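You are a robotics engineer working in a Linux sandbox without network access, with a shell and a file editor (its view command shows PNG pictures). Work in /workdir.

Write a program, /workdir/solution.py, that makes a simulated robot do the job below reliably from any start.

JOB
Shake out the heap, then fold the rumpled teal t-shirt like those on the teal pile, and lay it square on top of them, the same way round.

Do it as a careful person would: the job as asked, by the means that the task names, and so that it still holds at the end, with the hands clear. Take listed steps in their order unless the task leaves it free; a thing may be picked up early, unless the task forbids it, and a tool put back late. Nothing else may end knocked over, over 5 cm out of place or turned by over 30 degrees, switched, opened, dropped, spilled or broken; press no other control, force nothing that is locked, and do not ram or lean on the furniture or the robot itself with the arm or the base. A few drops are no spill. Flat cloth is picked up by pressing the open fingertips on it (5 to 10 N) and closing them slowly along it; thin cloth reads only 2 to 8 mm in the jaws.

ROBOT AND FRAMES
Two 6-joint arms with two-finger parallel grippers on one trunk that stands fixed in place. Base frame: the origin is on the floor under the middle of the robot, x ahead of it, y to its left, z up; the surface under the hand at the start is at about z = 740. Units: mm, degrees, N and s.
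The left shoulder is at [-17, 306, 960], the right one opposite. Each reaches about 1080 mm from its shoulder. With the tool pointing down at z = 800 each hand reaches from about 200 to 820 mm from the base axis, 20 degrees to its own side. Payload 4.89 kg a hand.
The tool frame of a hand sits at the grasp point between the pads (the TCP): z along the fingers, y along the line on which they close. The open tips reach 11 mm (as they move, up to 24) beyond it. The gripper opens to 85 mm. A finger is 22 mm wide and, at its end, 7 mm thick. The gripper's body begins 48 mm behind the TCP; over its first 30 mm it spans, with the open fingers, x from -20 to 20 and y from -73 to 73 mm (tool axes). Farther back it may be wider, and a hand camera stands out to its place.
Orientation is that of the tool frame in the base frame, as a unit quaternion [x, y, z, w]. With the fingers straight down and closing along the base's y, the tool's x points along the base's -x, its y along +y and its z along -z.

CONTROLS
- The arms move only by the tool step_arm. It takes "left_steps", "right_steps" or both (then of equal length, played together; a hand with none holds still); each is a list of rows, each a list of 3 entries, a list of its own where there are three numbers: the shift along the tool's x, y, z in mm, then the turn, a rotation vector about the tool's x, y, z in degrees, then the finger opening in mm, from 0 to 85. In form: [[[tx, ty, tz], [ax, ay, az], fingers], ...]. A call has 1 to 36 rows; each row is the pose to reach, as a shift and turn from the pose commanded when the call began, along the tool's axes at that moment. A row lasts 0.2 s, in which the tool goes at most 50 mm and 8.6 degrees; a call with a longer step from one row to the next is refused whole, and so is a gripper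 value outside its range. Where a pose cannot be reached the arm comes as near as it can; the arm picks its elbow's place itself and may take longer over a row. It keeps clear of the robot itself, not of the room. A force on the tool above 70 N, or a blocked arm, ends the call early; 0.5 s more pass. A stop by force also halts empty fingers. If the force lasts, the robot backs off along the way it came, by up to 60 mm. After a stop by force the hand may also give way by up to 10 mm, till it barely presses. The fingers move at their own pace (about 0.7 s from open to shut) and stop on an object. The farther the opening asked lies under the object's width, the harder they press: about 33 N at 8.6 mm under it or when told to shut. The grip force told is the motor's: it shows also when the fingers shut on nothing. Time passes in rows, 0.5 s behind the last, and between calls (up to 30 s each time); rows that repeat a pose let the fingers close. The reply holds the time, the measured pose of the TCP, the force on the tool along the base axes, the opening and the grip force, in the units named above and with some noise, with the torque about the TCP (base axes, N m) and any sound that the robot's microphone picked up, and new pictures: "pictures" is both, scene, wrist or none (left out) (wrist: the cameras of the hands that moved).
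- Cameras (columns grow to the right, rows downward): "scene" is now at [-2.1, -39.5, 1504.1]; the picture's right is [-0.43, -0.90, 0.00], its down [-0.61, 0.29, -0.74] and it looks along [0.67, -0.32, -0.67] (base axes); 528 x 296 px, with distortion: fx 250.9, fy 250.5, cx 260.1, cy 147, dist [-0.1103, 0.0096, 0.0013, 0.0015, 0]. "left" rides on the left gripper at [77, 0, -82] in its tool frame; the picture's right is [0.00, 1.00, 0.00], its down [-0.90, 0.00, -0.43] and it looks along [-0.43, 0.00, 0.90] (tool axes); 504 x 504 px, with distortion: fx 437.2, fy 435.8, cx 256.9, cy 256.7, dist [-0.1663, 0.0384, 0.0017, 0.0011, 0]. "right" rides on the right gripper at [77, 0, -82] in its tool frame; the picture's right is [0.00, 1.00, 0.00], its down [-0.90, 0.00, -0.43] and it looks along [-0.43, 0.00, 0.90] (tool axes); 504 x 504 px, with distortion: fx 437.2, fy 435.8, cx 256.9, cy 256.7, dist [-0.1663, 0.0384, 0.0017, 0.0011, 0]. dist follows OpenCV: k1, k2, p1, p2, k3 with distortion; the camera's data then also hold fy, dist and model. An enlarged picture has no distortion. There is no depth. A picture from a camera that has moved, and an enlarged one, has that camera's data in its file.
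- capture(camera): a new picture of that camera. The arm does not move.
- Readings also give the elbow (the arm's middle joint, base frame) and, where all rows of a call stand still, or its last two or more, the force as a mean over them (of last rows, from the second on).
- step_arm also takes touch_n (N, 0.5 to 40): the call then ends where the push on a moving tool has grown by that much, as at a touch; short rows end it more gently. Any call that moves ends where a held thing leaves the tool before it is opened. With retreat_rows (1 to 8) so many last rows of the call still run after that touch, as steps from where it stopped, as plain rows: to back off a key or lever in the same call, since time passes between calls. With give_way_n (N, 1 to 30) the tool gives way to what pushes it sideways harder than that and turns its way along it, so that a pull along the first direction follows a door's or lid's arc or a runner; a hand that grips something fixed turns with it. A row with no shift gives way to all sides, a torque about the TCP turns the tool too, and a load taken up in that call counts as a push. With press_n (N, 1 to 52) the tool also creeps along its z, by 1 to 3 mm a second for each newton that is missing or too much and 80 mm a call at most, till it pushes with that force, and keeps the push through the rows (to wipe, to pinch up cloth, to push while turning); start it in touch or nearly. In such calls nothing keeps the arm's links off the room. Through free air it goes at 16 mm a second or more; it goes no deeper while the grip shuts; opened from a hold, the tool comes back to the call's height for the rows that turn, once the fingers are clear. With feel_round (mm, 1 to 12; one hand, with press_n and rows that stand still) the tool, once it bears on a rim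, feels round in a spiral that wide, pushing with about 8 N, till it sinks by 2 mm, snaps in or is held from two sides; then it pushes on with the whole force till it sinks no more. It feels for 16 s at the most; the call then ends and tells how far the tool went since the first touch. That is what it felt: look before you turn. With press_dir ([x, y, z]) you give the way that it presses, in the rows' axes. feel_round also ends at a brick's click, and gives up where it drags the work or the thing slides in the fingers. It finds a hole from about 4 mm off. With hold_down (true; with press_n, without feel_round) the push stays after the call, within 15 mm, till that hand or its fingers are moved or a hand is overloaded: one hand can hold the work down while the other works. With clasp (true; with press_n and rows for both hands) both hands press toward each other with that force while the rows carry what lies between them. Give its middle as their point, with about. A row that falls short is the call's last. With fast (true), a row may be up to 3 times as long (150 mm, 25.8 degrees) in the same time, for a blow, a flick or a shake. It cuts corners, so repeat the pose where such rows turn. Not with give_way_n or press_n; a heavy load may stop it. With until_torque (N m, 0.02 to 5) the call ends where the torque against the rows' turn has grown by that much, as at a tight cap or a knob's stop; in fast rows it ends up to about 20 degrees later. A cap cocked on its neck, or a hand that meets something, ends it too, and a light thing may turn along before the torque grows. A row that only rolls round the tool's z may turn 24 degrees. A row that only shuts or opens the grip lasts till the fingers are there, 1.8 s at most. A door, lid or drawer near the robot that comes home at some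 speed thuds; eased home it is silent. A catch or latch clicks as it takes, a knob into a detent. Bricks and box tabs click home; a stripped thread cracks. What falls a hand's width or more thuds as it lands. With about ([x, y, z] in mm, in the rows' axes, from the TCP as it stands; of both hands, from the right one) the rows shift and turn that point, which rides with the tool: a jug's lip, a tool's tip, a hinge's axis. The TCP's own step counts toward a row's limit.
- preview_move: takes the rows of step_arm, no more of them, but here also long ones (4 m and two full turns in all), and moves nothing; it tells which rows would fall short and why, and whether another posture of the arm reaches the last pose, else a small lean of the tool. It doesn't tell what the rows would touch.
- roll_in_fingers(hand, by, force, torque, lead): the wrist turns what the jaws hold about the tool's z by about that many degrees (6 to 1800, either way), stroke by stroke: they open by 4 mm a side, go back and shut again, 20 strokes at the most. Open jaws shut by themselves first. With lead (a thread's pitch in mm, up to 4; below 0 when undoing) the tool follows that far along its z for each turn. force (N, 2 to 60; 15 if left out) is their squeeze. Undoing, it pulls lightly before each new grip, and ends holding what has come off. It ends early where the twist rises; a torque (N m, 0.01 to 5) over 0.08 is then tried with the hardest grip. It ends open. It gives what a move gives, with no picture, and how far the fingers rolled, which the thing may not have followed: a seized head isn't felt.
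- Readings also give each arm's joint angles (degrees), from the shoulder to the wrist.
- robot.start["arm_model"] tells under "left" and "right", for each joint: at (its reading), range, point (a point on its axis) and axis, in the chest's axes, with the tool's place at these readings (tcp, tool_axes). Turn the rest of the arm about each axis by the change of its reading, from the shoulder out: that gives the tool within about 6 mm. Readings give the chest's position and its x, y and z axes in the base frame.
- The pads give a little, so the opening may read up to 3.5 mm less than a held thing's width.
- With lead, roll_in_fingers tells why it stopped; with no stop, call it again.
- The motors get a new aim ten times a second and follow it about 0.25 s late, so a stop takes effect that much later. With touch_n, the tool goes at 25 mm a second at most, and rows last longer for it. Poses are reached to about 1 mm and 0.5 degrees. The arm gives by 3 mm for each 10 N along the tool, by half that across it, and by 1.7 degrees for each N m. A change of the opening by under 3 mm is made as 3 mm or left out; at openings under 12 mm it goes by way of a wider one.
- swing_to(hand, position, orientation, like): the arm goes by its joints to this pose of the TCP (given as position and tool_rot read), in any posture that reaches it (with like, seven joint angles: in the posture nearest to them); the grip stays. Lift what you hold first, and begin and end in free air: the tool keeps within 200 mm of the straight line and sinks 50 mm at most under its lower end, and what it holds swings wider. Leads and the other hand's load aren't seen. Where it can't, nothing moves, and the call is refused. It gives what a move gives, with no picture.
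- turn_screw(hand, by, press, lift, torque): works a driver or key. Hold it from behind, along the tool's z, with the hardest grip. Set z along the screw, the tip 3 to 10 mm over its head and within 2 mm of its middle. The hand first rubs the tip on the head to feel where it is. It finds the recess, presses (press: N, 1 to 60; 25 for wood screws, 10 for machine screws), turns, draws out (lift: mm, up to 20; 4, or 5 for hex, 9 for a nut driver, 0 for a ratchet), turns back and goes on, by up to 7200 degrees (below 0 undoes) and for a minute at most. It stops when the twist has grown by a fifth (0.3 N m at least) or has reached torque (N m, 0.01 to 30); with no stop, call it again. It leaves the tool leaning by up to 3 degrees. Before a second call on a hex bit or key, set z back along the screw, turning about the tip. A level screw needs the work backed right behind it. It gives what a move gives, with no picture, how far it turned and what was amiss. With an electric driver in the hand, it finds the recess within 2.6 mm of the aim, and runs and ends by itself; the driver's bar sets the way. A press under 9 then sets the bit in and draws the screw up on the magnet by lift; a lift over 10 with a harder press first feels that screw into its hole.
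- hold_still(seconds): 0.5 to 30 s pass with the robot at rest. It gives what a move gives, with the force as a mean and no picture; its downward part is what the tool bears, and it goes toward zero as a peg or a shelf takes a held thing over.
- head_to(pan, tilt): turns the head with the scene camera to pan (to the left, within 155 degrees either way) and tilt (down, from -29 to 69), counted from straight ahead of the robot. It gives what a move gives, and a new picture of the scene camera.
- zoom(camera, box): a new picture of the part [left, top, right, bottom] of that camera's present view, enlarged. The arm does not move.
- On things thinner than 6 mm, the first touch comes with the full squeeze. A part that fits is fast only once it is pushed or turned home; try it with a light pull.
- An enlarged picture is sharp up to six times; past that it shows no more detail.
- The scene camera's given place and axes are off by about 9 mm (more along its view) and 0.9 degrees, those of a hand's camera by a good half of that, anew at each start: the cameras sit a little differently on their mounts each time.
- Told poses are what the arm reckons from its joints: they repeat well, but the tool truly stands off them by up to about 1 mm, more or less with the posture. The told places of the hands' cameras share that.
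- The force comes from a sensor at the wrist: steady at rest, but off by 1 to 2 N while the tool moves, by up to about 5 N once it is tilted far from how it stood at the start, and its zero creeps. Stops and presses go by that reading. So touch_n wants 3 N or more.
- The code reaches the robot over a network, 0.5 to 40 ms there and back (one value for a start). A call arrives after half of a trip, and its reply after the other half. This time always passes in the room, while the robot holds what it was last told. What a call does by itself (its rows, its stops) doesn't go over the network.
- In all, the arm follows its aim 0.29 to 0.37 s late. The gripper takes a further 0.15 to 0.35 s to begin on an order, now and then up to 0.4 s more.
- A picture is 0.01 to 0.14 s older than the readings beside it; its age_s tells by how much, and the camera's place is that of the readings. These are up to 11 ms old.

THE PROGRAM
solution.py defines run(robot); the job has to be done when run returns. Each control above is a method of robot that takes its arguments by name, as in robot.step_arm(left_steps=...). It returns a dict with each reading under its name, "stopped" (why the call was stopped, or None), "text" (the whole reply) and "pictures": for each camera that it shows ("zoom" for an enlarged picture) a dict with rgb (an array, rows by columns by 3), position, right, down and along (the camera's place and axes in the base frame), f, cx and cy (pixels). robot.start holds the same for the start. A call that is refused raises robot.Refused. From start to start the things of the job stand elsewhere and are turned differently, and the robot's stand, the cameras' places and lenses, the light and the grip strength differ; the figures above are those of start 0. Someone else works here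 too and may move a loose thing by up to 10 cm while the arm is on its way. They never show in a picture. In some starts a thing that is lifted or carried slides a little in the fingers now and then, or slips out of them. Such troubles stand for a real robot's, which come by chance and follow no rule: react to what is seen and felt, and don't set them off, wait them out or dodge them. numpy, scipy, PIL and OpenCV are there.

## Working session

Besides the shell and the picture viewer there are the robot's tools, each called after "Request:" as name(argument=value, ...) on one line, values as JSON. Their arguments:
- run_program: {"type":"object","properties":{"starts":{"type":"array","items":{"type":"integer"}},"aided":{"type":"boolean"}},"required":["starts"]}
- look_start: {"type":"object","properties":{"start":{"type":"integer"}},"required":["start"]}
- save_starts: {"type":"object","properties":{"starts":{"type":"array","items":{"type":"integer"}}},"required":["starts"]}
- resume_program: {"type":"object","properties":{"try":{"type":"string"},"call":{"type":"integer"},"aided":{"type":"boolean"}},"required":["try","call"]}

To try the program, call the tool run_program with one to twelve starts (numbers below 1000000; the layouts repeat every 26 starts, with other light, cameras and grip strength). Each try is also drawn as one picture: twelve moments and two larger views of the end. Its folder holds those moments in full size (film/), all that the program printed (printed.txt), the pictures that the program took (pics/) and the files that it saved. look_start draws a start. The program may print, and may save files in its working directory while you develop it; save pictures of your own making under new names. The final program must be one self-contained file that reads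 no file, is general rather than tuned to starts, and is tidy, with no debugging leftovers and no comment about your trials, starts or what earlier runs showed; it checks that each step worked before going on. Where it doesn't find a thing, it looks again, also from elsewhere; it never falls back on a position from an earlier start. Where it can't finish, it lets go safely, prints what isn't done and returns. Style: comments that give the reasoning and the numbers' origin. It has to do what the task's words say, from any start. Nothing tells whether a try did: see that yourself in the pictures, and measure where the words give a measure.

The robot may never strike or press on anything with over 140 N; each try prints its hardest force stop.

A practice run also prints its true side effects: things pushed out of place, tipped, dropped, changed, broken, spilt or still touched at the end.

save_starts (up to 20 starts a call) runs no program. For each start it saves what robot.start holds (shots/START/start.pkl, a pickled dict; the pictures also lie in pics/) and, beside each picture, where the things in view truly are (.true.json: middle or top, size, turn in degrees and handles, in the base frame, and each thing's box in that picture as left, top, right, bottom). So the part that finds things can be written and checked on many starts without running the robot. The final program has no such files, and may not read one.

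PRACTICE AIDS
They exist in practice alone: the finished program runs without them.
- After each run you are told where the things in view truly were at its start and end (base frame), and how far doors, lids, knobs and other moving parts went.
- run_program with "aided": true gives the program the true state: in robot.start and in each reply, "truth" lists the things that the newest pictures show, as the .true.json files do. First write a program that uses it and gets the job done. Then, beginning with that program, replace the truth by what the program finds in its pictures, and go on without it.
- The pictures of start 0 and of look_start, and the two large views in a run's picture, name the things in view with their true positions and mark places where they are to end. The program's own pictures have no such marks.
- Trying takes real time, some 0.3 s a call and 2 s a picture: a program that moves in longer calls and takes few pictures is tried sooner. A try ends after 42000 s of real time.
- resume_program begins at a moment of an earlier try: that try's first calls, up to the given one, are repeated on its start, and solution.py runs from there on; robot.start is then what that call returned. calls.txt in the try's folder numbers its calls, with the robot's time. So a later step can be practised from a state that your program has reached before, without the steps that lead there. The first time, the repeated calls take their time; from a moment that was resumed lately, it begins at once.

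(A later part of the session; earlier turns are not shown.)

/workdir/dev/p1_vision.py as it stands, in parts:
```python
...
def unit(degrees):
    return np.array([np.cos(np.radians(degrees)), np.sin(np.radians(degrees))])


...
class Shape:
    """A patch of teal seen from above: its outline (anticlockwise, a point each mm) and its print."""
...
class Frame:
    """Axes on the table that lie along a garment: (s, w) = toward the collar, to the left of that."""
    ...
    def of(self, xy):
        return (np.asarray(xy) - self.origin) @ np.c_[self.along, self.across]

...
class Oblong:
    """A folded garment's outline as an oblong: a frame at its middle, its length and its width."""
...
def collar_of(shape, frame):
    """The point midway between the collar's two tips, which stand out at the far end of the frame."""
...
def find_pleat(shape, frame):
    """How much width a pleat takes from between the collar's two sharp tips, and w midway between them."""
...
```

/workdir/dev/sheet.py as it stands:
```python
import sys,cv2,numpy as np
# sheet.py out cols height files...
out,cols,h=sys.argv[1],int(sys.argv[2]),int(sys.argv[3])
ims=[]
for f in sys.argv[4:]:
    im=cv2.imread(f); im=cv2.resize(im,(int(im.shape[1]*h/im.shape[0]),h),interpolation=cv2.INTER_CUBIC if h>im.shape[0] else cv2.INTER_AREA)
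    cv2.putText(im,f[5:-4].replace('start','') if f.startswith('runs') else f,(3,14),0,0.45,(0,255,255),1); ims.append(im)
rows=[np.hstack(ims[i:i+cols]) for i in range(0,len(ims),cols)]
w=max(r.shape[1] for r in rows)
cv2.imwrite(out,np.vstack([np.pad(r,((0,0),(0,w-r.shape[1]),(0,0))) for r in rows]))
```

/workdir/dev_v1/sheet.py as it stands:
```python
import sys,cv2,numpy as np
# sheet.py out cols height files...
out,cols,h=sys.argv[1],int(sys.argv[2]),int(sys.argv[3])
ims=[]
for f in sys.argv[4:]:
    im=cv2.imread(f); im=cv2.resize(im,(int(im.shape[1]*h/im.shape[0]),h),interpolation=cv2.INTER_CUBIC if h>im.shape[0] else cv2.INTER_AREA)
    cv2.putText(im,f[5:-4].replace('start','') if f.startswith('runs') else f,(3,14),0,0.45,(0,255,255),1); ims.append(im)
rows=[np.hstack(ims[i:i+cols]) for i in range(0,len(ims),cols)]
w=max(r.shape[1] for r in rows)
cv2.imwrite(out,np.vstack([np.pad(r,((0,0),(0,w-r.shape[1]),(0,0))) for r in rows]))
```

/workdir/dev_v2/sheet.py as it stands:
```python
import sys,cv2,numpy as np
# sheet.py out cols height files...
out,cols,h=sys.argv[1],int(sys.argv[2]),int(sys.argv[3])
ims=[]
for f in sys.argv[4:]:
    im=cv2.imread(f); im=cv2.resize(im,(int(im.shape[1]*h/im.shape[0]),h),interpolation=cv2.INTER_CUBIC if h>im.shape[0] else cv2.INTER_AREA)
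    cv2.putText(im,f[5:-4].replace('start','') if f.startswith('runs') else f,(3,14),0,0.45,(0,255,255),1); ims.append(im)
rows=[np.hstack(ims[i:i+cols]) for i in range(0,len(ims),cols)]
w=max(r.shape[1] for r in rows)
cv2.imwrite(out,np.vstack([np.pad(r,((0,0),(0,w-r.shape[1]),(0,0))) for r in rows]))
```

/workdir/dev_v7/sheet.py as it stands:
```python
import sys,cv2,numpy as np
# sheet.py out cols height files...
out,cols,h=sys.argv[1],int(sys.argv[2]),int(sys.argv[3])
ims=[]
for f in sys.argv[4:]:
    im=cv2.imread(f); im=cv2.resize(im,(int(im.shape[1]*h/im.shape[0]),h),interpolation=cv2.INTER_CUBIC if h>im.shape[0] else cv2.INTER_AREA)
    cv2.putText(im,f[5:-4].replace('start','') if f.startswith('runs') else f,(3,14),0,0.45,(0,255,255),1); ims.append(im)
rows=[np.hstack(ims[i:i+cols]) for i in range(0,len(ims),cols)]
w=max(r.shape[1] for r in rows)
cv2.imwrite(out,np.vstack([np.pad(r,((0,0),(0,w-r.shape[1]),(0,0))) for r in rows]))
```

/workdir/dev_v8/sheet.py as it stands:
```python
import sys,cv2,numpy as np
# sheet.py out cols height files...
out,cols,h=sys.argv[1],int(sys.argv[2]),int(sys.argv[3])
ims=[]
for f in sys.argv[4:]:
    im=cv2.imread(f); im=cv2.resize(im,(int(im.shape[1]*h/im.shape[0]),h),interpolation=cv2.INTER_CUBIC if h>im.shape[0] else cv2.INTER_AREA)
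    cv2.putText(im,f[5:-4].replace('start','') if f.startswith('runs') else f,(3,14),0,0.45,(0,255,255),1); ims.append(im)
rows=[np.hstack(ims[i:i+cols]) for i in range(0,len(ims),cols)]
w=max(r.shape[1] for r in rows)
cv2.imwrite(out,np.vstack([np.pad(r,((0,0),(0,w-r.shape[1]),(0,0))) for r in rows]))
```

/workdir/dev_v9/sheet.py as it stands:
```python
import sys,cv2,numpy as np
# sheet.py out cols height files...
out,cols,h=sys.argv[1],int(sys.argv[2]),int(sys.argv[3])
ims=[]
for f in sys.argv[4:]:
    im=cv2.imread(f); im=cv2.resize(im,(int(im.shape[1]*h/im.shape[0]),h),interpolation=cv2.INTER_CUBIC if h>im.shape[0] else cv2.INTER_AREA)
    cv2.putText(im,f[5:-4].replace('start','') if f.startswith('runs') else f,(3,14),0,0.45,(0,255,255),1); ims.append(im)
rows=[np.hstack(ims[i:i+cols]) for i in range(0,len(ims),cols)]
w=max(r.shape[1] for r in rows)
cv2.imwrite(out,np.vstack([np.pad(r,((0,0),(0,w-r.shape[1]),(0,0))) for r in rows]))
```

View /workdir/view/a.png

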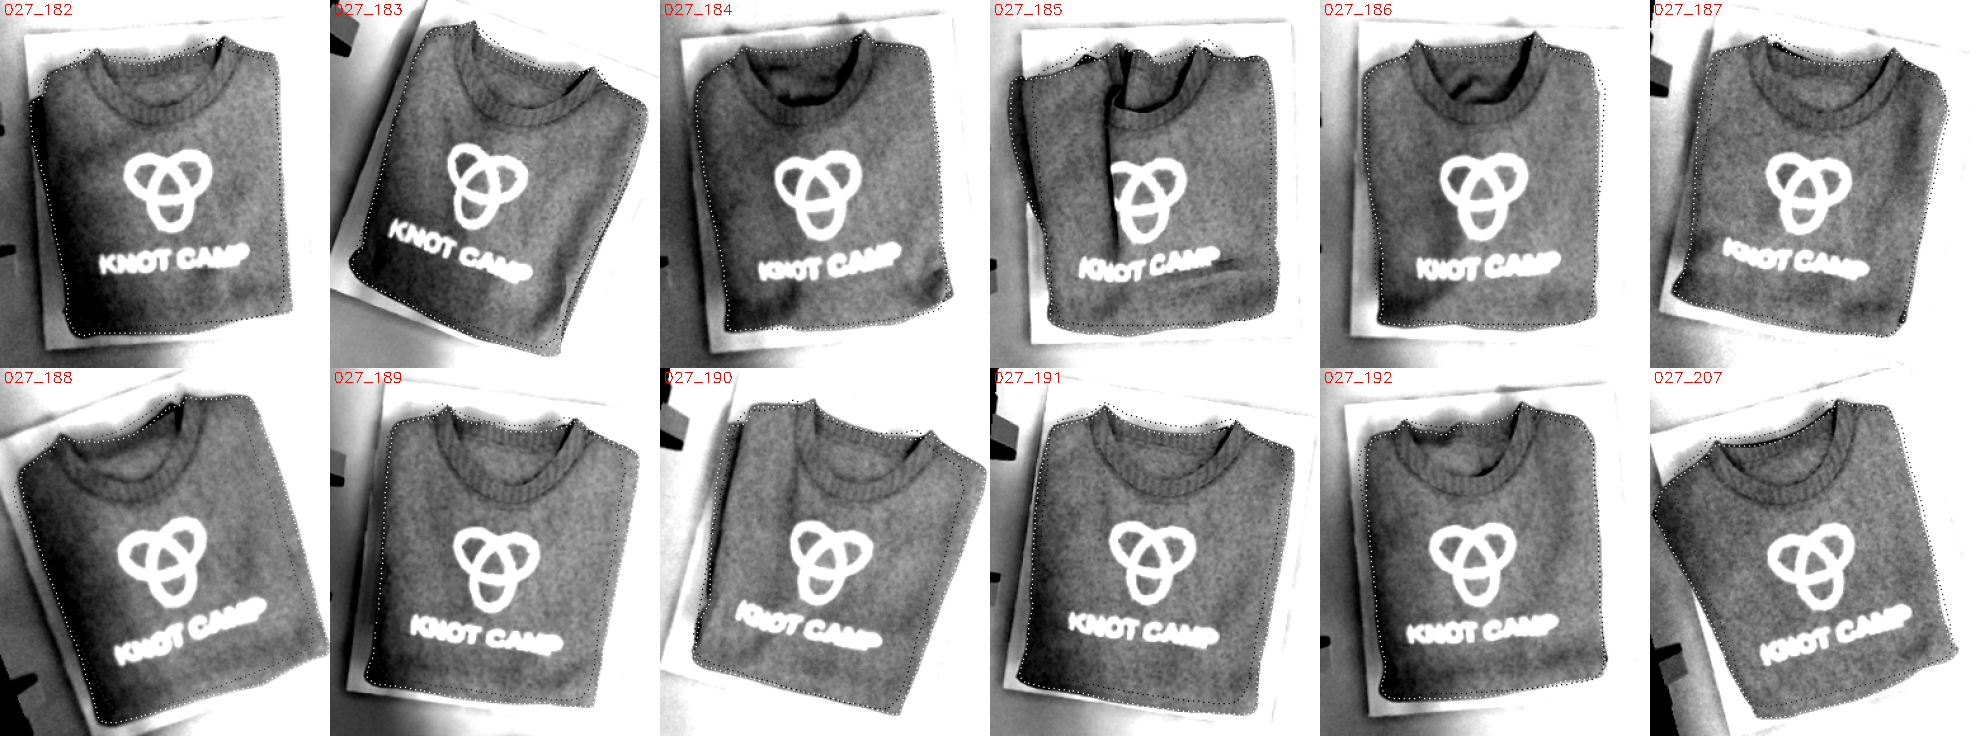

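```bash
cd /workdir; python3 dev/sheet.py view/a.png 4 340 $(for k in 184 186 185 207 190 192 182 188; do ls runs/027_start$k/side*.png | tail -1; done); for k in 184 186 185 192; do echo == $k; grep -v '^ *$' runs/027_start$k/printed.txt | sed '/solution.py/,$d' | grep -vE '^    truth|shift|piles|^\[survey|^pile' | cut -c1-150 | head -32; done
```

```text
== 184
layout 2 {'cap': 420}
>> find_shirt t 19.7
>> shake_out t 25.9
[pinched] real 132 t 34 L z765.7 F5.1 o2.8 g33 R z767.2 F6.2 o2.4 g33
>> shake_and_lay t 45.2
    spread False 307.4 [530.   98.7] -5.6 L [153. 159. 161. 233.   0.   0.] R [164. 163. 152. 206.   0.   0.] hem True
>> lay_out t 55.6
[pinched] real 725 t 67 L z766.6 F5.2 o3.6 g13 R z766.8 F6.2 o4.0 g33
    spread True 429.4 [286.2 102.1] -2.6 L [153. 158. 161. 212. 223. 166.] R [158. 159. 155. 196. 226. 168.] hem True
>> fold_side t 83.4 1
[pinched] real 1151 t 95 L z766.4 F5.8 o2.8 g7 R z767.0 F5.9 o4.0 g8
    spread True 428.5 [293.8 108.9] -1.5 L [88. 86. 87. 83. 81. 78.] R [148. 158. 160. 210. 244. 167.] hem False
>> fold_side t 107.0 -1
[pinched] real 1488 t 118 L z766.2 F5.9 o3.6 g8 R z766.9 F5.4 o2.8 g5
    spread True 425.8 [297.7  93.4] -1.1 L [ 97. 100.  95.  92.  89.  84.] R [87. 84. 84. 84. 90. 92.] hem False
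>> put_on_pile t 129.2
[pinched] real 1892 t 149 L z767.2 F7.6 o3.6 g33 R z768.9 F2.4 o6.0 g15
[stack 8] real 2100 t 166 L z1024.1 F0.3 o24.4 g0 R z1130.9 F-0.6 o24.0 g0
    excess [ 0.1 -5.6 -0.7 -1.5] overhang 4.0 collar [112.    5.5] print 3892 pleat 9.8 3.3
inspect None
>> put_down t 165.5 True
RESULT None
[end] real 2104 t 171 L z1074.2 F-0.2 o84.8 g0 R z1125.4 F0.4 o85.2 g0
== 186
layout 4 {'cap': 420}
>> find_shirt t 18.8
>> shake_out t 24.9
[pinched] real 130 t 33 L z767.3 F8.3 o2.0 g38 R z767.2 F5.5 o2.0 g38
>> shake_and_lay t 44.8
    spread False 310.8 [518.5 106.5] -0.7 L [149. 158. 167. 259.   0.   0.] R [168. 164. 151. 208.   0.   0.] hem True
>> lay_out t 55.7
[pinched] real 712 t 67 L z766.5 F6.2 o2.9 g36 R z766.7 F6.1 o4.9 g12
    spread True 426.0 [288.5  99.7] -1.5 L [153. 156. 153. 178. 179. 148.] R [159. 156. 154. 191. 232. 171.] hem True
>> fold_side t 82.7 1
[pinched] real 1113 t 94 L z766.3 F6.0 o2.9 g7 R z766.8 F6.0 o3.2 g11
    spread True 427.6 [293.1 122.9] -2.8 L [86. 85. 85. 83. 88. 89.] R [160. 158. 157. 205. 231. 169.] hem False
>> fold_side t 105.4 -1
[pinched] real 1482 t 116 L z766.2 F7.6 o3.2 g38 R z767.3 F5.5 o2.3 g15
    spread True 427.8 [292.2  90.5] 0.2 L [ 99. 103. 102.  94.  92.  90.] R [76. 73. 72. 75. 82. 89.] hem False
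>> put_on_pile t 127.7
[pinched] real 1916 t 144 L z768.3 F0.4 o4.0 g38 R z768.3 F6.9 o5.2 g38
[stack 8] real 2104 t 158 L z1022.8 F-0.4 o23.9 g0 R z1132.1 F1.1 o23.9 g0
    excess [ 0.8 -8.6  2.7 -1. ] overhang 4.5 collar [110.2   2.9] print 3838 pleat 12.8 7.6
>> smooth t 157.7
[stack 9] real 2155 t 168 L z1024.0 F-0.5 o23.9 g0 R z1130.9 F1.4 o23.9 g0
    excess [-1.1 -7.8  4.8  1. ] overhang 4.6 collar [114.6   7.1] print 3855 pleat 7.2 8.2
inspect None
>> put_down t 167.9 True
RESULT None
[end] real 2158 t 173 L z1074.5 F-0.8 o85.1 g0 R z1124.5 F0.4 o85.1 g0
== 185
layout 3 {'cap': 420}
>> find_shirt t 19.7
>> shake_out t 25.8
[pinched] real 239 t 37 L z766.2 F5.8 o3.2 g10 R z765.4 F6.2 o2.4 g43
>> shake_and_lay t 47.8
    spread False 312.7 [583.6 137.5] -38.5 L [148. 275. 163.  51. -33.   0.] R [131. 190. 116.  66. 102.   0.] hem True
>> lay_out t 58.3
[pinched] real 789 t 69 L z766.4 F5.1 o5.6 g8 R z765.1 F5.8 o3.6 g43
    spread True 431.0 [288.8 112.7] -2.9 L [145. 155. 157. 199. 188. 154.] R [153. 156. 153. 164. 189. 171.] hem True
>> fold_side t 86.4 1
[pinched] real 1253 t 98 L z766.4 F5.6 o4.4 g10 R z764.3 F6.4 o4.1 g14
    spread True 431.3 [288.2 124.7] -3.0 L [85. 85. 86. 84. 86. 87.] R [157. 159. 157. 169. 193. 176.] hem False
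>> fold_side t 109.2 -1
[pinched] real 1596 t 120 L z766.1 F5.8 o2.7 g13 R z765.6 F5.3 o3.2 g8
    spread True 423.1 [291.1 113.2] -3.6 L [87. 87. 86. 85. 86. 87.] R [95. 96. 95. 94. 95. 97.] hem False
>> put_on_pile t 131.4
[pinched] real 1936 t 148 L z770.1 F5.5 o5.3 g43 R z766.5 F0.6 o3.6 g43
[stack 8] real 2112 t 162 L z1023.3 F-0.7 o24.0 g0 R z1130.2 F-0.2 o23.6 g0
    excess [ 3.2 -1.5 -4.2 15.2] overhang 7.0 collar [104.6 -30.2] print 3288 pleat -5.1 -32.7
>> square_up t 161.9
[stack 9] real 2125 t 169 L z1022.9 F0.0 o24.0 g0 R z1130.9 F-0.3 o23.6 g0
    excess [ 3.2 -1.7 -4.4 14.7] overhang 6.4 collar [104.4 -30. ] print 3274 pleat -5.4 -32.6
inspect the collar does not show in the middle
Again, since the collar does not show in the middle.
>> take_off_pile t 168.8
[pinched] real 2223 t 179 L z823.3 F5.8 o7.1 g30 R z815.8 F6.1 o2.7 g8
    spread False 202.3 [398.3 118.4] 6.6 L [69. 85. 76.  0.  0.  0.] R [112. 136.  53.   0.   0.   0.] hem False
>> shake_out t 189.4
[pinched] real 2344 t 196 L z767.9 F4.7 o1.5 g43 R z767.4 F6.7 o2.4 g43
>> shake_and_lay t 205.4
    spread False 314.8 [717.3 -13.4] 71.8 L [119. 182. 164. 123.  77.   0.] R [104.  80.  47.  17.  -8.   0.] hem False
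>> shake_out t 216.1
== 192
layout 10 {'cap': 420}
>> find_shirt t 18.3
>> shake_out t 24.1
[pinched] real 244 t 36 L z767.0 F5.8 o2.9 g13 R z767.2 F6.0 o2.3 g30
>> shake_and_lay t 46.6
    spread False 308.5 [524.1 114.2] -3.0 L [145. 156. 170. 236.   0.   0.] R [154. 167. 149. 199.   0.   0.] hem True
>> lay_out t 57.0
[pinched] real 745 t 68 L z766.7 F4.6 o3.2 g12 R z766.7 F6.4 o5.2 g7
    spread True 433.7 [286.2 101. ] -0.3 L [154. 156. 156. 179. 200. 158.] R [149. 158. 155. 173. 180. 169.] hem True
>> fold_side t 84.6 1
[pinched] real 1147 t 96 L z766.8 F6.0 o3.6 g9 R z766.5 F6.3 o4.0 g8
    spread True 434.1 [286.1 116.2] -0.5 L [84. 82. 82. 82. 82. 86.] R [153. 159. 157. 180. 189. 176.] hem False
>> fold_side t 106.9 -1
[pinched] real 1498 t 118 L z766.5 F6.2 o3.2 g8 R z766.7 F5.7 o4.0 g30
    spread True 433.2 [284.1  96.1] -0.8 L [95. 94. 95. 91. 89. 87.] R [93. 91. 89. 87. 91. 90.] hem False
>> put_on_pile t 130.5
[pinched] real 1916 t 144 L z768.9 F5.8 o6.8 g19 R z768.6 F6.4 o7.2 g12
[stack 8] real 2113 t 158 L z1022.9 F0.1 o24.1 g0 R z1133.7 F-1.1 o24.1 g0
    excess [-0.5 -3.5 -0.9 -3.8] overhang 2.6 collar [108.8   6.9] print 3560 pleat 13.5 5.6
>> smooth t 158.3
[stack 9] real 2167 t 168 L z1025.8 F-0.7 o24.1 g0 R z1133.7 F-0.5 o24.1 g0
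    excess [-0.5 -1.2 -0.3 -3.2] overhang 3.2 collar [111.    3.6] print 3638 pleat 7.7 3.9
inspect None
>> put_down t 168.2 True
RESULT None
[end] real 2170 t 173 L z1076.1 F-0.3 o84.8 g0 R z1124.2 F-0.5 o85.2 g0
```

View /workdir/view/a.png

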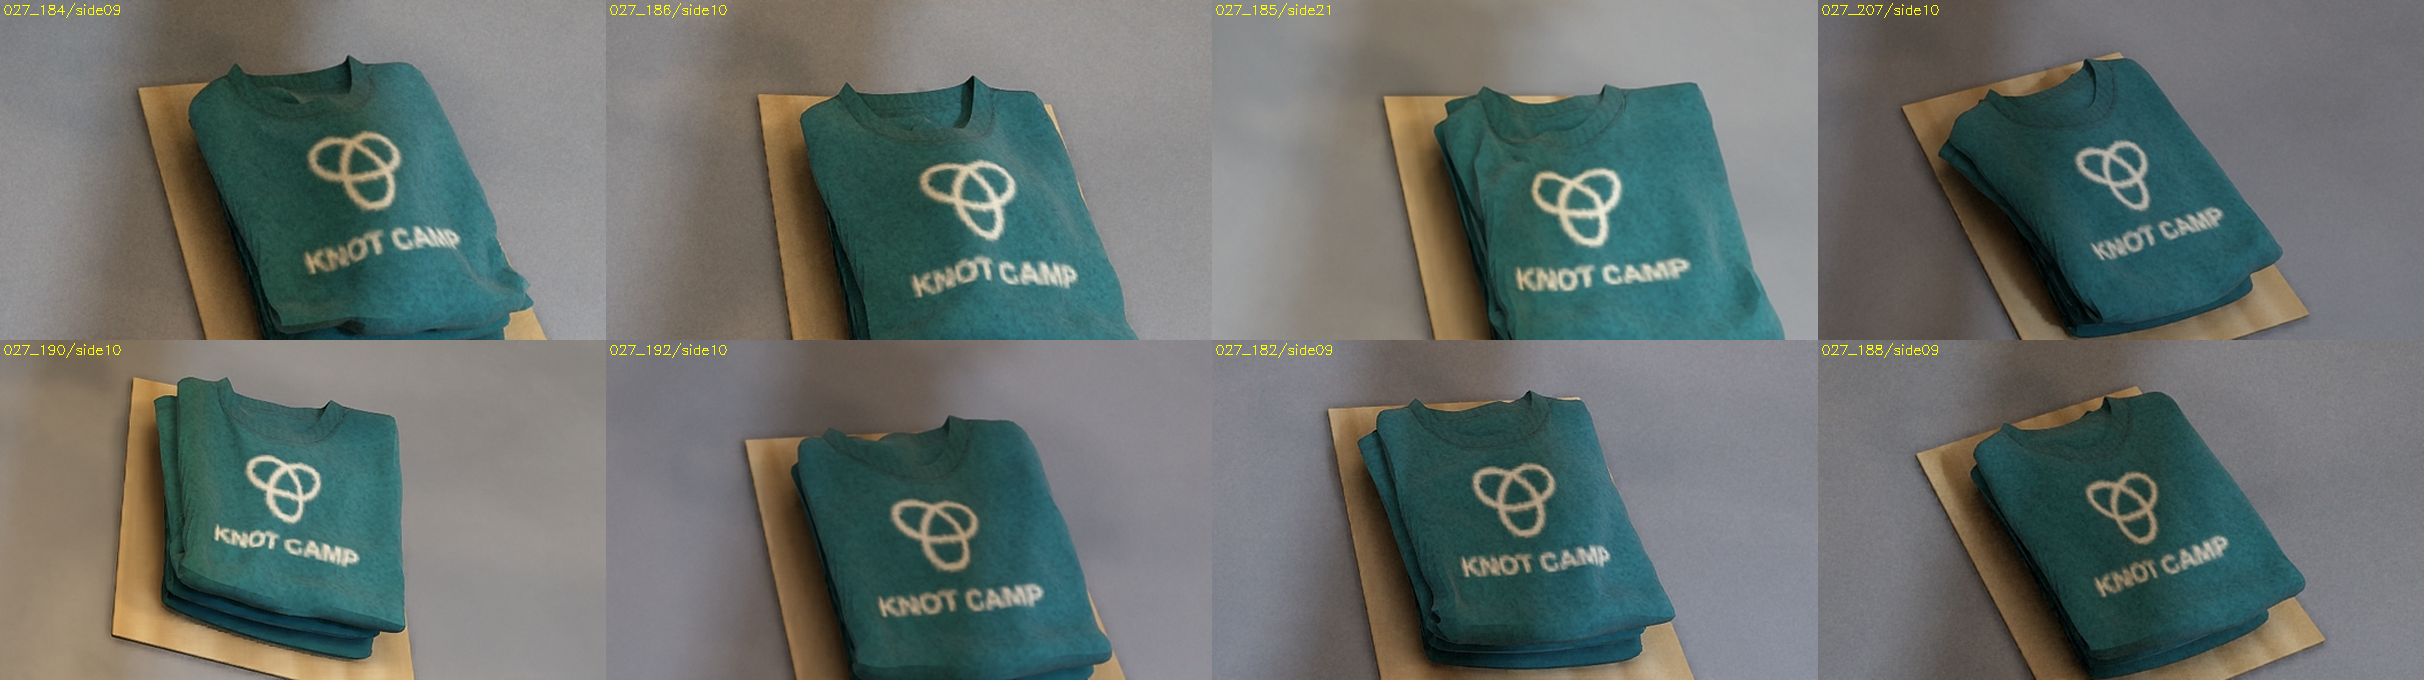

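```bash
cd /workdir; cat dev/widen.py; cat dev/judge.py; ls runs | cut -d_ -f1 | uniq -c | tr '\n' ' '; grep -m3 truth runs/027_start184/printed.txt | cut -c1-600
```

```text
import sys,glob,pickle,re,json
exec(open('/workdir/dev/p1_vision.py').read())
np.set_printoptions(precision=0,suppress=True,linewidth=220)
def load(q):
    x=pickle.load(open(q,'rb')); return Shape(*x[:3],np.zeros(len(x[0]),bool))
for d in sys.argv[1:]:
    k=int(d.rstrip('/').split('start')[1]); L=[l for l in open(d+'/printed.txt').read().split('\n') if l.strip()]
    T=json.load(open(f'/workdir/shots/{k%26}/pics/000_scene.true.json'))['things'][1]
    f=Frame(T['centre'][:2],unit(T['yaw']+90)); last=None; put=False; pin=''
    for l in L:
        m=re.match(r'\[(survey|stack) (\d+)\]',l)
        if l.startswith('>> put_on_pile'): put=True
        if l.startswith('[pinched]'): pin=' '.join(re.findall(r'o[\d.]+ g\d+',l))
        if m and m.group(1)=='survey': last=int(m.group(2)); put=False
        if m and m.group(1)=='stack' and put:
            put=False; so=load(d+'/shape%02d.pkl'%last); st=load(d+'/shape%02d.pkl'%int(m.group(2)))
            ob=Oblong(so,np.array([1.,0])); q=ob.frame.of(so.outline); p=f.of(st.outline)
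            sp=[np.ptp(q[np.abs(q[:,0]-s)<3,1]) for s in (-195,-10,120,170)]
            far=p[p[:,0]>20]; near=p[p[:,0]<-70]
            c=ob.frame.of(collar_of(so,ob.frame))[1]; c2=f.of(collar_of(st,f))[1]; top=q[q[:,0]>110]
            print('%s %3d yaw %3d strip'%(d[5:8],k,T['yaw']+90),np.array(sp),'sh L/R from collar %3.0f %3.0f'%(top[:,1].max()-c,c-top[:,1].min()),'-> %3.0f %3.0f'%(far[:,1].max()-c2,c2-far[:,1].min()),'collar %3.0f->%3.0f'%(c,c2),'edges L %3.0f R %3.0f'%(far[:,1].max(),-far[:,1].min()),'far %3.0f near %3.0f'%(np.ptp(far[:,1]),np.ptp(near[:,1])),pin)
import sys,re,json,ast,glob,pickle,numpy as np,cv2
exec(open('/workdir/dev/p1_vision.py').read())
np.set_printoptions(precision=0,suppress=True,linewidth=200)
def load(q):
    x=pickle.load(open(q,'rb')); return Shape(*x[:3],np.zeros(len(x[0]),bool))
for d in sys.argv[1:]:
    k=int(d.rstrip('/').split('start')[1]); L=open(d+'/printed.txt').read().split('\n')
    T=json.load(open(f'/workdir/shots/{k%26}/pics/000_scene.true.json'))['things'][1]
    f=Frame(T['centre'][:2],unit(T['yaw']+90))
    tr=[ast.literal_eval(l.split('truth',1)[1].strip()) for i,l in enumerate(L) if l.startswith('    truth')]
    if not tr: continue
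    t=tr[-1]; c=f.of(np.array(t['corners'])[:,:2]); 
    if np.abs(c).max()>250: print(k,'not on pile'); continue
    g=lambda a,b:c[np.argmax(a*c[:,0]+b*c[:,1])]
    FL,FR,NL,NR=g(1,1),g(1,-1),g(-1,1),g(-1,-1)
    sh=[load(q) for q in sorted(glob.glob(d+'/shape*.pkl'))]; o=sh[-1].outline; p=f.of(o)
    prof=[np.ptp(p[np.abs(p[:,0]-s)<3,1]) for s in (-90,-45,0,45,75)]
    r=cv2.minAreaRect(o.astype(np.float32))[1]
    so=[x for x in sh if x.middle[1]>-100][-1]; ob=Oblong(so,np.array([1.,0])); q=ob.frame.of(so.outline)
    sp=[np.ptp(q[np.abs(q[:,0]-s)<3,1]) for s in (-195,-110,-10,60,120,170)]
    sn=[ob.frame.of(x['neck'][:2])[1] for x in tr if x['centre'][1]>-100][-1]
    print('%2d'%k,'FL',FL,'FR',FR,'NL',NL,'NR',NR,'w %.0f/%.0f'%(FL[1]-FR[1],NL[1]-NR[1]),'neck',f.of(t['neck'][:2]),'top %d'%t['top_z'],'| strip',np.array(sp),'neck %.0f collar %.0f print %.0f'%(sn,ob.frame.of(collar_of(so,ob.frame))[1],ob.frame.of(so.print)[:,1].mean()),'| stack',np.array(prof),np.array(sorted(r)),'%.2f'%(cv2.contourArea(o.astype(np.float32))/np.prod(r)))
      1 004       1 005       2 006       6 007       1 008      12 009      12 010      12 011       1 012      12 013      12 014      12 015      12 016      12 017      12 018      12 019       6 020      12 021      12 022      12 023       1 024       1 025       1 026      12 027     truth {'centre': [725, 83, 747], 'corners': [[804, -168, 752], [804, 324, 749], [541, 247, 742], [530, -66, 753]], 'top_z': 770.0, 'own_corners': [[541, 247, 742], [530, -66, 753], [804, -152, 741], [811, 299, 755]], 'lies_open': 0.69, 'neck': [742, 75, 742]}
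    truth {'centre': [511, 93, 744], 'corners': [[618, -148, 750], [612, 324, 743], [288, 251, 742], [293, -61, 751]], 'top_z': 761.0, 'own_corners': [[288, 251, 742], [293, -61, 751], [624, -140, 749], [612, 301, 744]], 'lies_open': 0.94, 'neck': [705, 83, 742]}
    truth {'centre': [515, 61, 748], 'corners': [[709, 166, 747], [284, 194, 753], [290, -37, 742], [611, -145, 751]], 'top_z': 772.0, 'own_corners': [[288, 133, 742], [290, -37, 742], [617, -138, 749], [584, 67, 754]], 'lies_open': 0.71, 'neck': [714, 95, 742]}
```

```bash
cd /workdir; cat > dev/bite.py <<'E'
import sys,glob,pickle,re,json,ast
exec(open('/workdir/dev/p1_vision.py').read())
def load(q):
    x=pickle.load(open(q,'rb')); return Shape(*x[:3],np.zeros(len(x[0]),bool))
R=[]
for d in sys.argv[1:]:
    k=int(d.rstrip('/').split('start')[1]); L=[l for l in open(d+'/printed.txt').read().split('\n') if l.strip()]
    T=json.load(open(f'/workdir/shots/{k%26}/pics/000_scene.true.json'))['things'][1]
    f=Frame(T['centre'][:2],unit(T['yaw']+90)); put=False
    for i,l in enumerate(L):
        m=re.match(r'\[(survey|stack) (\d+)\]',l)
        if l.startswith('>> put_on_pile'): put=True; t0=float(l.split()[3])
        if l.startswith('[pinched]'): pin=re.findall(r'z([\d.]+) F([-\d.]+) o([\d.]+) g(\d+)',l); t1=float(l.split()[4])
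        if m and m.group(1)=='survey':
            last=int(m.group(2)); put=False; ltop=ast.literal_eval(L[i+1].split('truth',1)[1].strip())['top_z'] if 'truth' in L[i+1] else 0
        if m and m.group(1)=='stack' and put:
            put=False; so=load(d+'/shape%02d.pkl'%last); st=load(d+'/shape%02d.pkl'%int(m.group(2)))
            if 'truth' not in L[i+1]: continue
            t=ast.literal_eval(L[i+1].split('truth',1)[1].strip())
            ob=Oblong(so,np.array([1.,0])); q=ob.frame.of(so.outline); p=f.of(st.outline)
            sp=[np.ptp(q[np.abs(q[:,0]-s)<3,1]) for s in (-195,-10,145)]
            far=p[p[:,0]>20]; P=np.array(pin,float)
            R.append((P[:,2].min(),'%s %3d strip %3.0f %3.0f %3.0f top %3.0f | dt %2.0f  z %.1f %.1f F %4.1f %4.1f o %.1f %.1f g %2.0f %2.0f | top %3.0f cz %3.0f far %3.0f pleat %3.0f collar %3.0f'%(d[5:8],k,*sp,ltop,t1-t0,*P.T.ravel(),t['top_z'],t['centre'][2],np.ptp(far[:,1]),find_pleat(st,f)[0],f.of(collar_of(st,f))[1])))
for _,s in sorted(R): print(s)
E
python3 dev/bite.py runs/01[6-9]_* runs/02[0137]_* 2>&1 | tail -130
```

```text
016  78 strip 184 159 169 top 782 | dt 15  z 768.9 766.8 F  1.6  6.3 o 4.2 3.4 g 27 27 | top 841 cz 806 far 208 pleat  12 collar  21
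016  85 strip 179 186 194 top 776 | dt 18  z 768.7 766.8 F  8.3  6.7 o 6.8 3.6 g 32 38 | top 837 cz 804 far 199 pleat   7 collar  21
023 160 strip 183 180 176 top 773 | dt 16  z 770.2 766.8 F  5.8  2.4 o 7.1 3.6 g 17 27 | top 835 cz 804 far 184 pleat  27 collar  17
027 184 strip 185 179 176 top 779 | dt 20  z 767.2 768.9 F  7.6  2.4 o 3.6 6.0 g 33 15 | top 840 cz 806 far 186 pleat  10 collar   3
027 185 strip 181 182 182 top 772 | dt 17  z 770.1 766.5 F  5.5  0.6 o 5.3 3.6 g 43 43 | top 833 cz 803 far 208 pleat  -5 collar -31
021 111 strip 190 191 183 top 772 | dt 12  z 769.1 766.7 F  5.7  5.1 o 3.8 4.9 g 29 29 | top 828 cz 802 far 225 pleat   5 collar  -4
027 186 strip 175 174 177 top 780 | dt 16  z 768.3 768.3 F  0.4  6.9 o 4.0 5.2 g 38 38 | top 841 cz 806 far 183 pleat  13 collar  -1
016  82 strip 193 166 159 top 780 | dt 11  z 769.3 766.7 F  5.8  6.5 o 6.8 4.1 g 18 26 | top 840 cz 806 far 183 pleat  46 collar  -3
023 179 strip 176 166 169 top 776 | dt 13  z 768.4 768.7 F  7.0  6.5 o 4.5 6.5 g 36 21 | top 829 cz 804 far 194 pleat   6 collar  -6
023 175 strip 178 173 173 top 780 | dt 16  z 768.2 769.1 F  5.9  0.9 o 5.1 4.8 g 35 35 | top 836 cz 805 far 185 pleat   9 collar   9
027 185 strip 195 187 180 top 769 | dt 17  z 768.9 767.6 F  1.5  5.6 o 5.3 5.6 g 43 31 | top 829 cz 802 far 197 pleat   0 collar   3
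023 175 strip 181 174 178 top 768 | dt 12  z 768.7 768.4 F  5.7  7.8 o 5.4 6.5 g 21 26 | top 826 cz 802 far 197 pleat   7 collar   8
023 164 strip 181 177 174 top 769 | dt 11  z 768.5 768.8 F  5.7  6.6 o 5.9 6.4 g 38 32 | top 825 cz 801 far 193 pleat   4 collar -19
023 181 strip 191 191 191 top 768 | dt 12  z 768.5 768.9 F  6.4  6.6 o 7.0 5.9 g 30 24 | top 826 cz 802 far 197 pleat   1 collar   1
016  90 strip 208 201 188 top 768 | dt 11  z 768.4 768.0 F  5.4  4.7 o 6.0 7.2 g 28 28 | top 823 cz 802 far 199 pleat   1 collar -12
016  97 strip 209 192 174 top 768 | dt 10  z 768.4 768.9 F  5.4  7.1 o 6.0 6.5 g 23 20 | top 825 cz 799 far 207 pleat   4 collar  -7
027 183 strip 196 183 179 top 767 | dt 10  z 769.0 769.0 F  5.4  7.5 o 6.0 7.1 g 26 25 | top 825 cz 801 far 191 pleat   6 collar   8
021 108 strip 198 182 178 top 768 | dt 11  z 769.0 769.1 F  6.2  5.7 o 7.7 6.1 g 28 26 | top 827 cz 803 far 177 pleat   7 collar   0
016 103 strip 204 185 179 top 768 | dt 11  z 768.5 767.7 F  7.0  6.2 o 7.0 6.3 g 18 20 | top 827 cz 800 far 210 pleat   6 collar   1
021 112 strip 192 187 183 top 768 | dt 12  z 768.1 768.6 F  5.3  7.3 o 6.3 7.3 g 17 25 | top 823 cz 802 far 204 pleat   3 collar -12
023 181 strip 192 172 169 top 764 | dt 13  z 768.6 768.8 F  4.6  6.4 o 6.3 6.3 g 24 32 | top 820 cz 800 far 201 pleat   1 collar  -8
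016  83 strip 202 194 188 top 765 | dt 15  z 768.8 769.1 F  6.8  5.2 o 6.4 6.4 g 34 22 | top 823 cz 802 far 197 pleat   7 collar  -1
016  94 strip 181 179 183 top 765 | dt 11  z 768.9 768.7 F  5.5  7.6 o 7.3 6.4 g 24 24 | top 820 cz 800 far 200 pleat   1 collar  -9
023 168 strip 180 167 168 top 767 | dt 14  z 768.6 768.7 F  4.6  7.2 o 6.4 6.7 g 21 31 | top 824 cz 802 far 186 pleat   2 collar   3
023 180 strip 185 164 160 top 766 | dt 13  z 768.5 768.9 F  6.5  5.8 o 6.4 7.5 g 14 19 | top 827 cz 803 far 174 pleat   2 collar   1
027 188 strip 194 186 192 top 766 | dt 13  z 768.6 768.5 F  6.0  6.6 o 6.4 8.0 g 11 15 | top 823 cz 801 far 200 pleat   1 collar -12
027 207 strip 200 176 167 top 768 | dt 12  z 769.6 768.4 F  6.1  6.9 o 8.3 6.4 g 19 16 | top 825 cz 802 far 201 pleat   4 collar  -2
023 163 strip 183 175 179 top 771 | dt 13  z 768.0 768.8 F  7.1  5.7 o 6.5 6.5 g 16 27 | top 826 cz 802 far 196 pleat  -8 collar -11
023 165 strip 210 188 173 top 775 | dt 13  z 768.3 768.2 F  5.8  6.1 o 6.5 6.8 g 14 11 | top 835 cz 804 far 185 pleat   0 collar  -2
021 114 strip 187 190 192 top 766 | dt 11  z 768.7 769.4 F  6.1  6.0 o 7.3 6.6 g 21 24 | top 822 cz 801 far 201 pleat   3 collar  -6
023 173 strip 195 183 183 top 769 | dt 12  z 768.7 768.1 F  5.6  6.5 o 6.6 7.7 g 21 23 | top 824 cz 801 far 199 pleat   1 collar  -8
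021 129 strip 194 193 203 top 766 | dt 12  z 768.5 768.7 F  5.1  6.7 o 6.7 7.2 g 27 23 | top 822 cz 799 far 218 pleat   2 collar  -9
027 190 strip 187 182 186 top 772 | dt 14  z 769.0 768.6 F  5.8  7.0 o 7.7 6.7 g 17 11 | top 823 cz 800 far 206 pleat   7 collar -12
016  95 strip 186 185 191 top 767 | dt 16  z 768.7 768.6 F  6.2  6.9 o 6.8 6.8 g 13 22 | top 822 cz 802 far 201 pleat   5 collar   2
021 116 strip 188 181 183 top 766 | dt 11  z 768.8 769.2 F  5.4  6.1 o 6.8 7.5 g 23 20 | top 823 cz 801 far 191 pleat   3 collar  -6
021 117 strip 193 172 173 top 769 | dt 11  z 769.1 768.6 F  6.6  6.5 o 6.8 6.8 g 33 25 | top 823 cz 801 far 204 pleat   2 collar   2
021 123 strip 197 187 183 top 769 | dt 11  z 768.7 768.6 F  7.1  6.8 o 6.8 6.8 g 19 21 | top 824 cz 801 far 190 pleat  -0 collar  -2
021 126 strip 211 191 191 top 766 | dt 14  z 768.6 769.0 F  6.1  6.1 o 6.8 7.1 g 14 17 | top 825 cz 801 far 212 pleat   3 collar -13
023 156 strip 200 185 177 top 774 | dt 11  z 768.8 768.6 F  5.7  6.1 o 7.2 6.8 g 31 28 | top 825 cz 801 far 201 pleat   2 collar  -6
023 160 strip 180 179 175 top 765 | dt 12  z 768.6 768.8 F  5.4  6.5 o 7.7 6.8 g 18 24 | top 824 cz 802 far 187 pleat   5 collar  15
023 163 strip 192 181 179 top 769 | dt 11  z 768.2 768.6 F  4.6  7.6 o 6.8 7.2 g 29 26 | top 827 cz 801 far 184 pleat   0 collar  -8
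023 166 strip 183 169 160 top 765 | dt 10  z 768.5 768.9 F  5.2  6.3 o 6.8 8.4 g 11 13 | top 823 cz 802 far 178 pleat   5 collar -11
027 189 strip 190 187 184 top 768 | dt 12  z 768.8 768.9 F  6.4  7.0 o 8.4 6.8 g 19 14 | top 823 cz 800 far 197 pleat   3 collar  -3
027 192 strip 188 183 178 top 767 | dt 14  z 768.9 768.6 F  5.8  6.4 o 6.8 7.2 g 19 12 | top 826 cz 802 far 183 pleat  13 collar   6
021 104 strip 187 184 189 top 766 | dt 13  z 768.4 768.4 F  5.4  5.6 o 7.7 7.0 g 13 12 | top 818 cz 800 far 214 pleat   4 collar -15
016  98 strip 201 190 182 top 766 | dt 14  z 768.9 768.1 F  4.9  6.2 o 7.7 7.1 g 18 14 | top 824 cz 802 far 196 pleat   5 collar  -1
027 182 strip 188 178 184 top 765 | dt 12  z 768.7 768.6 F  5.3  6.9 o 8.1 7.1 g 13 20 | top 824 cz 802 far 198 pleat   4 collar  -6
021 113 strip 190 187 184 top 770 | dt 11  z 768.5 768.9 F  5.3  7.0 o 7.2 7.2 g 18 15 | top 824 cz 801 far 189 pleat   4 collar -13
023 156 strip 198 179 178 top 765 | dt 13  z 768.8 768.7 F  5.7  5.4 o 7.2 7.2 g 21 25 | top 824 cz 802 far 186 pleat   1 collar   6
023 165 strip 180 176 187 top 767 | dt 10  z 768.4 768.6 F  5.8  7.0 o 7.2 8.5 g 16 18 | top 822 cz 801 far 190 pleat   5 collar  -2
023 180 strip 180 174 176 top 769 | dt 11  z 768.5 769.5 F  6.6  7.2 o 7.5 7.2 g 19 16 | top 826 cz 802 far 190 pleat   4 collar  -1
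027 191 strip 206 192 192 top 766 | dt 11  z 769.5 769.0 F  8.1  8.5 o 7.2 7.2 g 21 25 | top 821 cz 801 far 198 pleat   2 collar   0
021 121 strip 207 190 188 top 769 | dt 11  z 768.9 769.3 F  5.4  7.1 o 7.3 8.0 g 20 19 | top 822 cz 801 far 196 pleat   4 collar -11
023 166 strip 186 177 180 top 765 | dt 10  z 768.6 768.8 F  6.0  5.4 o 7.3 7.3 g 16 16 | top 826 cz 801 far 209 pleat   3 collar -17
023 173 strip 185 172 168 top 767 | dt 11  z 768.3 767.8 F  7.0  6.8 o 7.3 7.7 g 20 18 | top 825 cz 801 far 195 pleat   2 collar  14
027 187 strip 198 186 178 top 766 | dt 11  z 769.1 768.7 F  6.7  6.7 o 7.3 7.3 g 18 18 | top 825 cz 801 far 191 pleat   2 collar   8
```

```bash
cd /workdir; cat dev/strips.py; python3 dev/strips.py view/a.png top05 runs/027_start18[4562] runs/023_start160 runs/023_start179 runs/021_start111 runs/016_start85 runs/016_start78; for r in 027_start184 027_start185 027_start186 027_start182 023_start160; do echo $r; awk '$2>128 && $2<160' runs/$r/calls.txt | awk '{printf "%s:%s ", $1,$2}'; echo; done
```

```text
import sys,cv2,numpy as np
out=sys.argv[1]; rows=[]
for name in sys.argv[2].split(','):
    ims=[]
    for d in sys.argv[3:]:
        im=cv2.imread(f'{d}/{name}.png')
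        w=im.shape[1]; half=125 if name=='top05' else 175
        im=im[40:-40,w//2-half:w//2+half]
        g=cv2.cvtColor(im,cv2.COLOR_BGR2GRAY).astype(float); m=np.median(g[100:-100,half-50:half+50])
        g=np.clip((g/m-1)*330+128,0,255).astype(np.uint8); g=cv2.cvtColor(g,cv2.COLOR_GRAY2BGR)
        cv2.putText(g,d[5:].replace('start',''),(3,14),0,0.5,(0,0,255),1); ims.append(g)
    n=8 if name=='top05' else 6
    rows+=[np.hstack(ims[i:i+n]) for i in range(0,len(ims),n)]
w=max(r.shape[1] for r in rows)
cv2.imwrite(out,np.vstack([np.pad(r,((0,0),(0,w-r.shape[1]),(0,0))) for r in rows]))
027_start184
47:129.2 48:131.3 49:133.8 50:135.3 51:136.7 52:143.0 53:149.4 54:151.5 55:155.0 56:155.1 57:159.6 58:159.6 
027_start185
45:128.1 46:131.4 47:133.7 48:136.0 49:137.5 50:138.8 51:145.2 52:147.7 53:149.8 54:152.7 55:152.7 56:156.0 57:156.1 58:159.0 
027_start186
47:130.0 48:132.3 49:133.7 50:135.0 51:141.3 52:143.8 53:145.8 54:148.6 55:148.6 56:152.0 57:152.0 58:154.9 59:157.7 
027_start182
47:129.3 48:131.4 49:133.5 50:134.9 51:136.2 52:140.9 53:143.0 54:146.2 55:146.2 56:149.4 57:149.4 58:152.1 59:155.7 60:157.6 
023_start160
45:129.8 46:132.1 47:134.6 48:136.1 49:137.4 50:143.7 51:145.6 52:147.6 53:150.5 54:150.5 55:153.8 56:153.8 57:156.5 58:159.4 
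```

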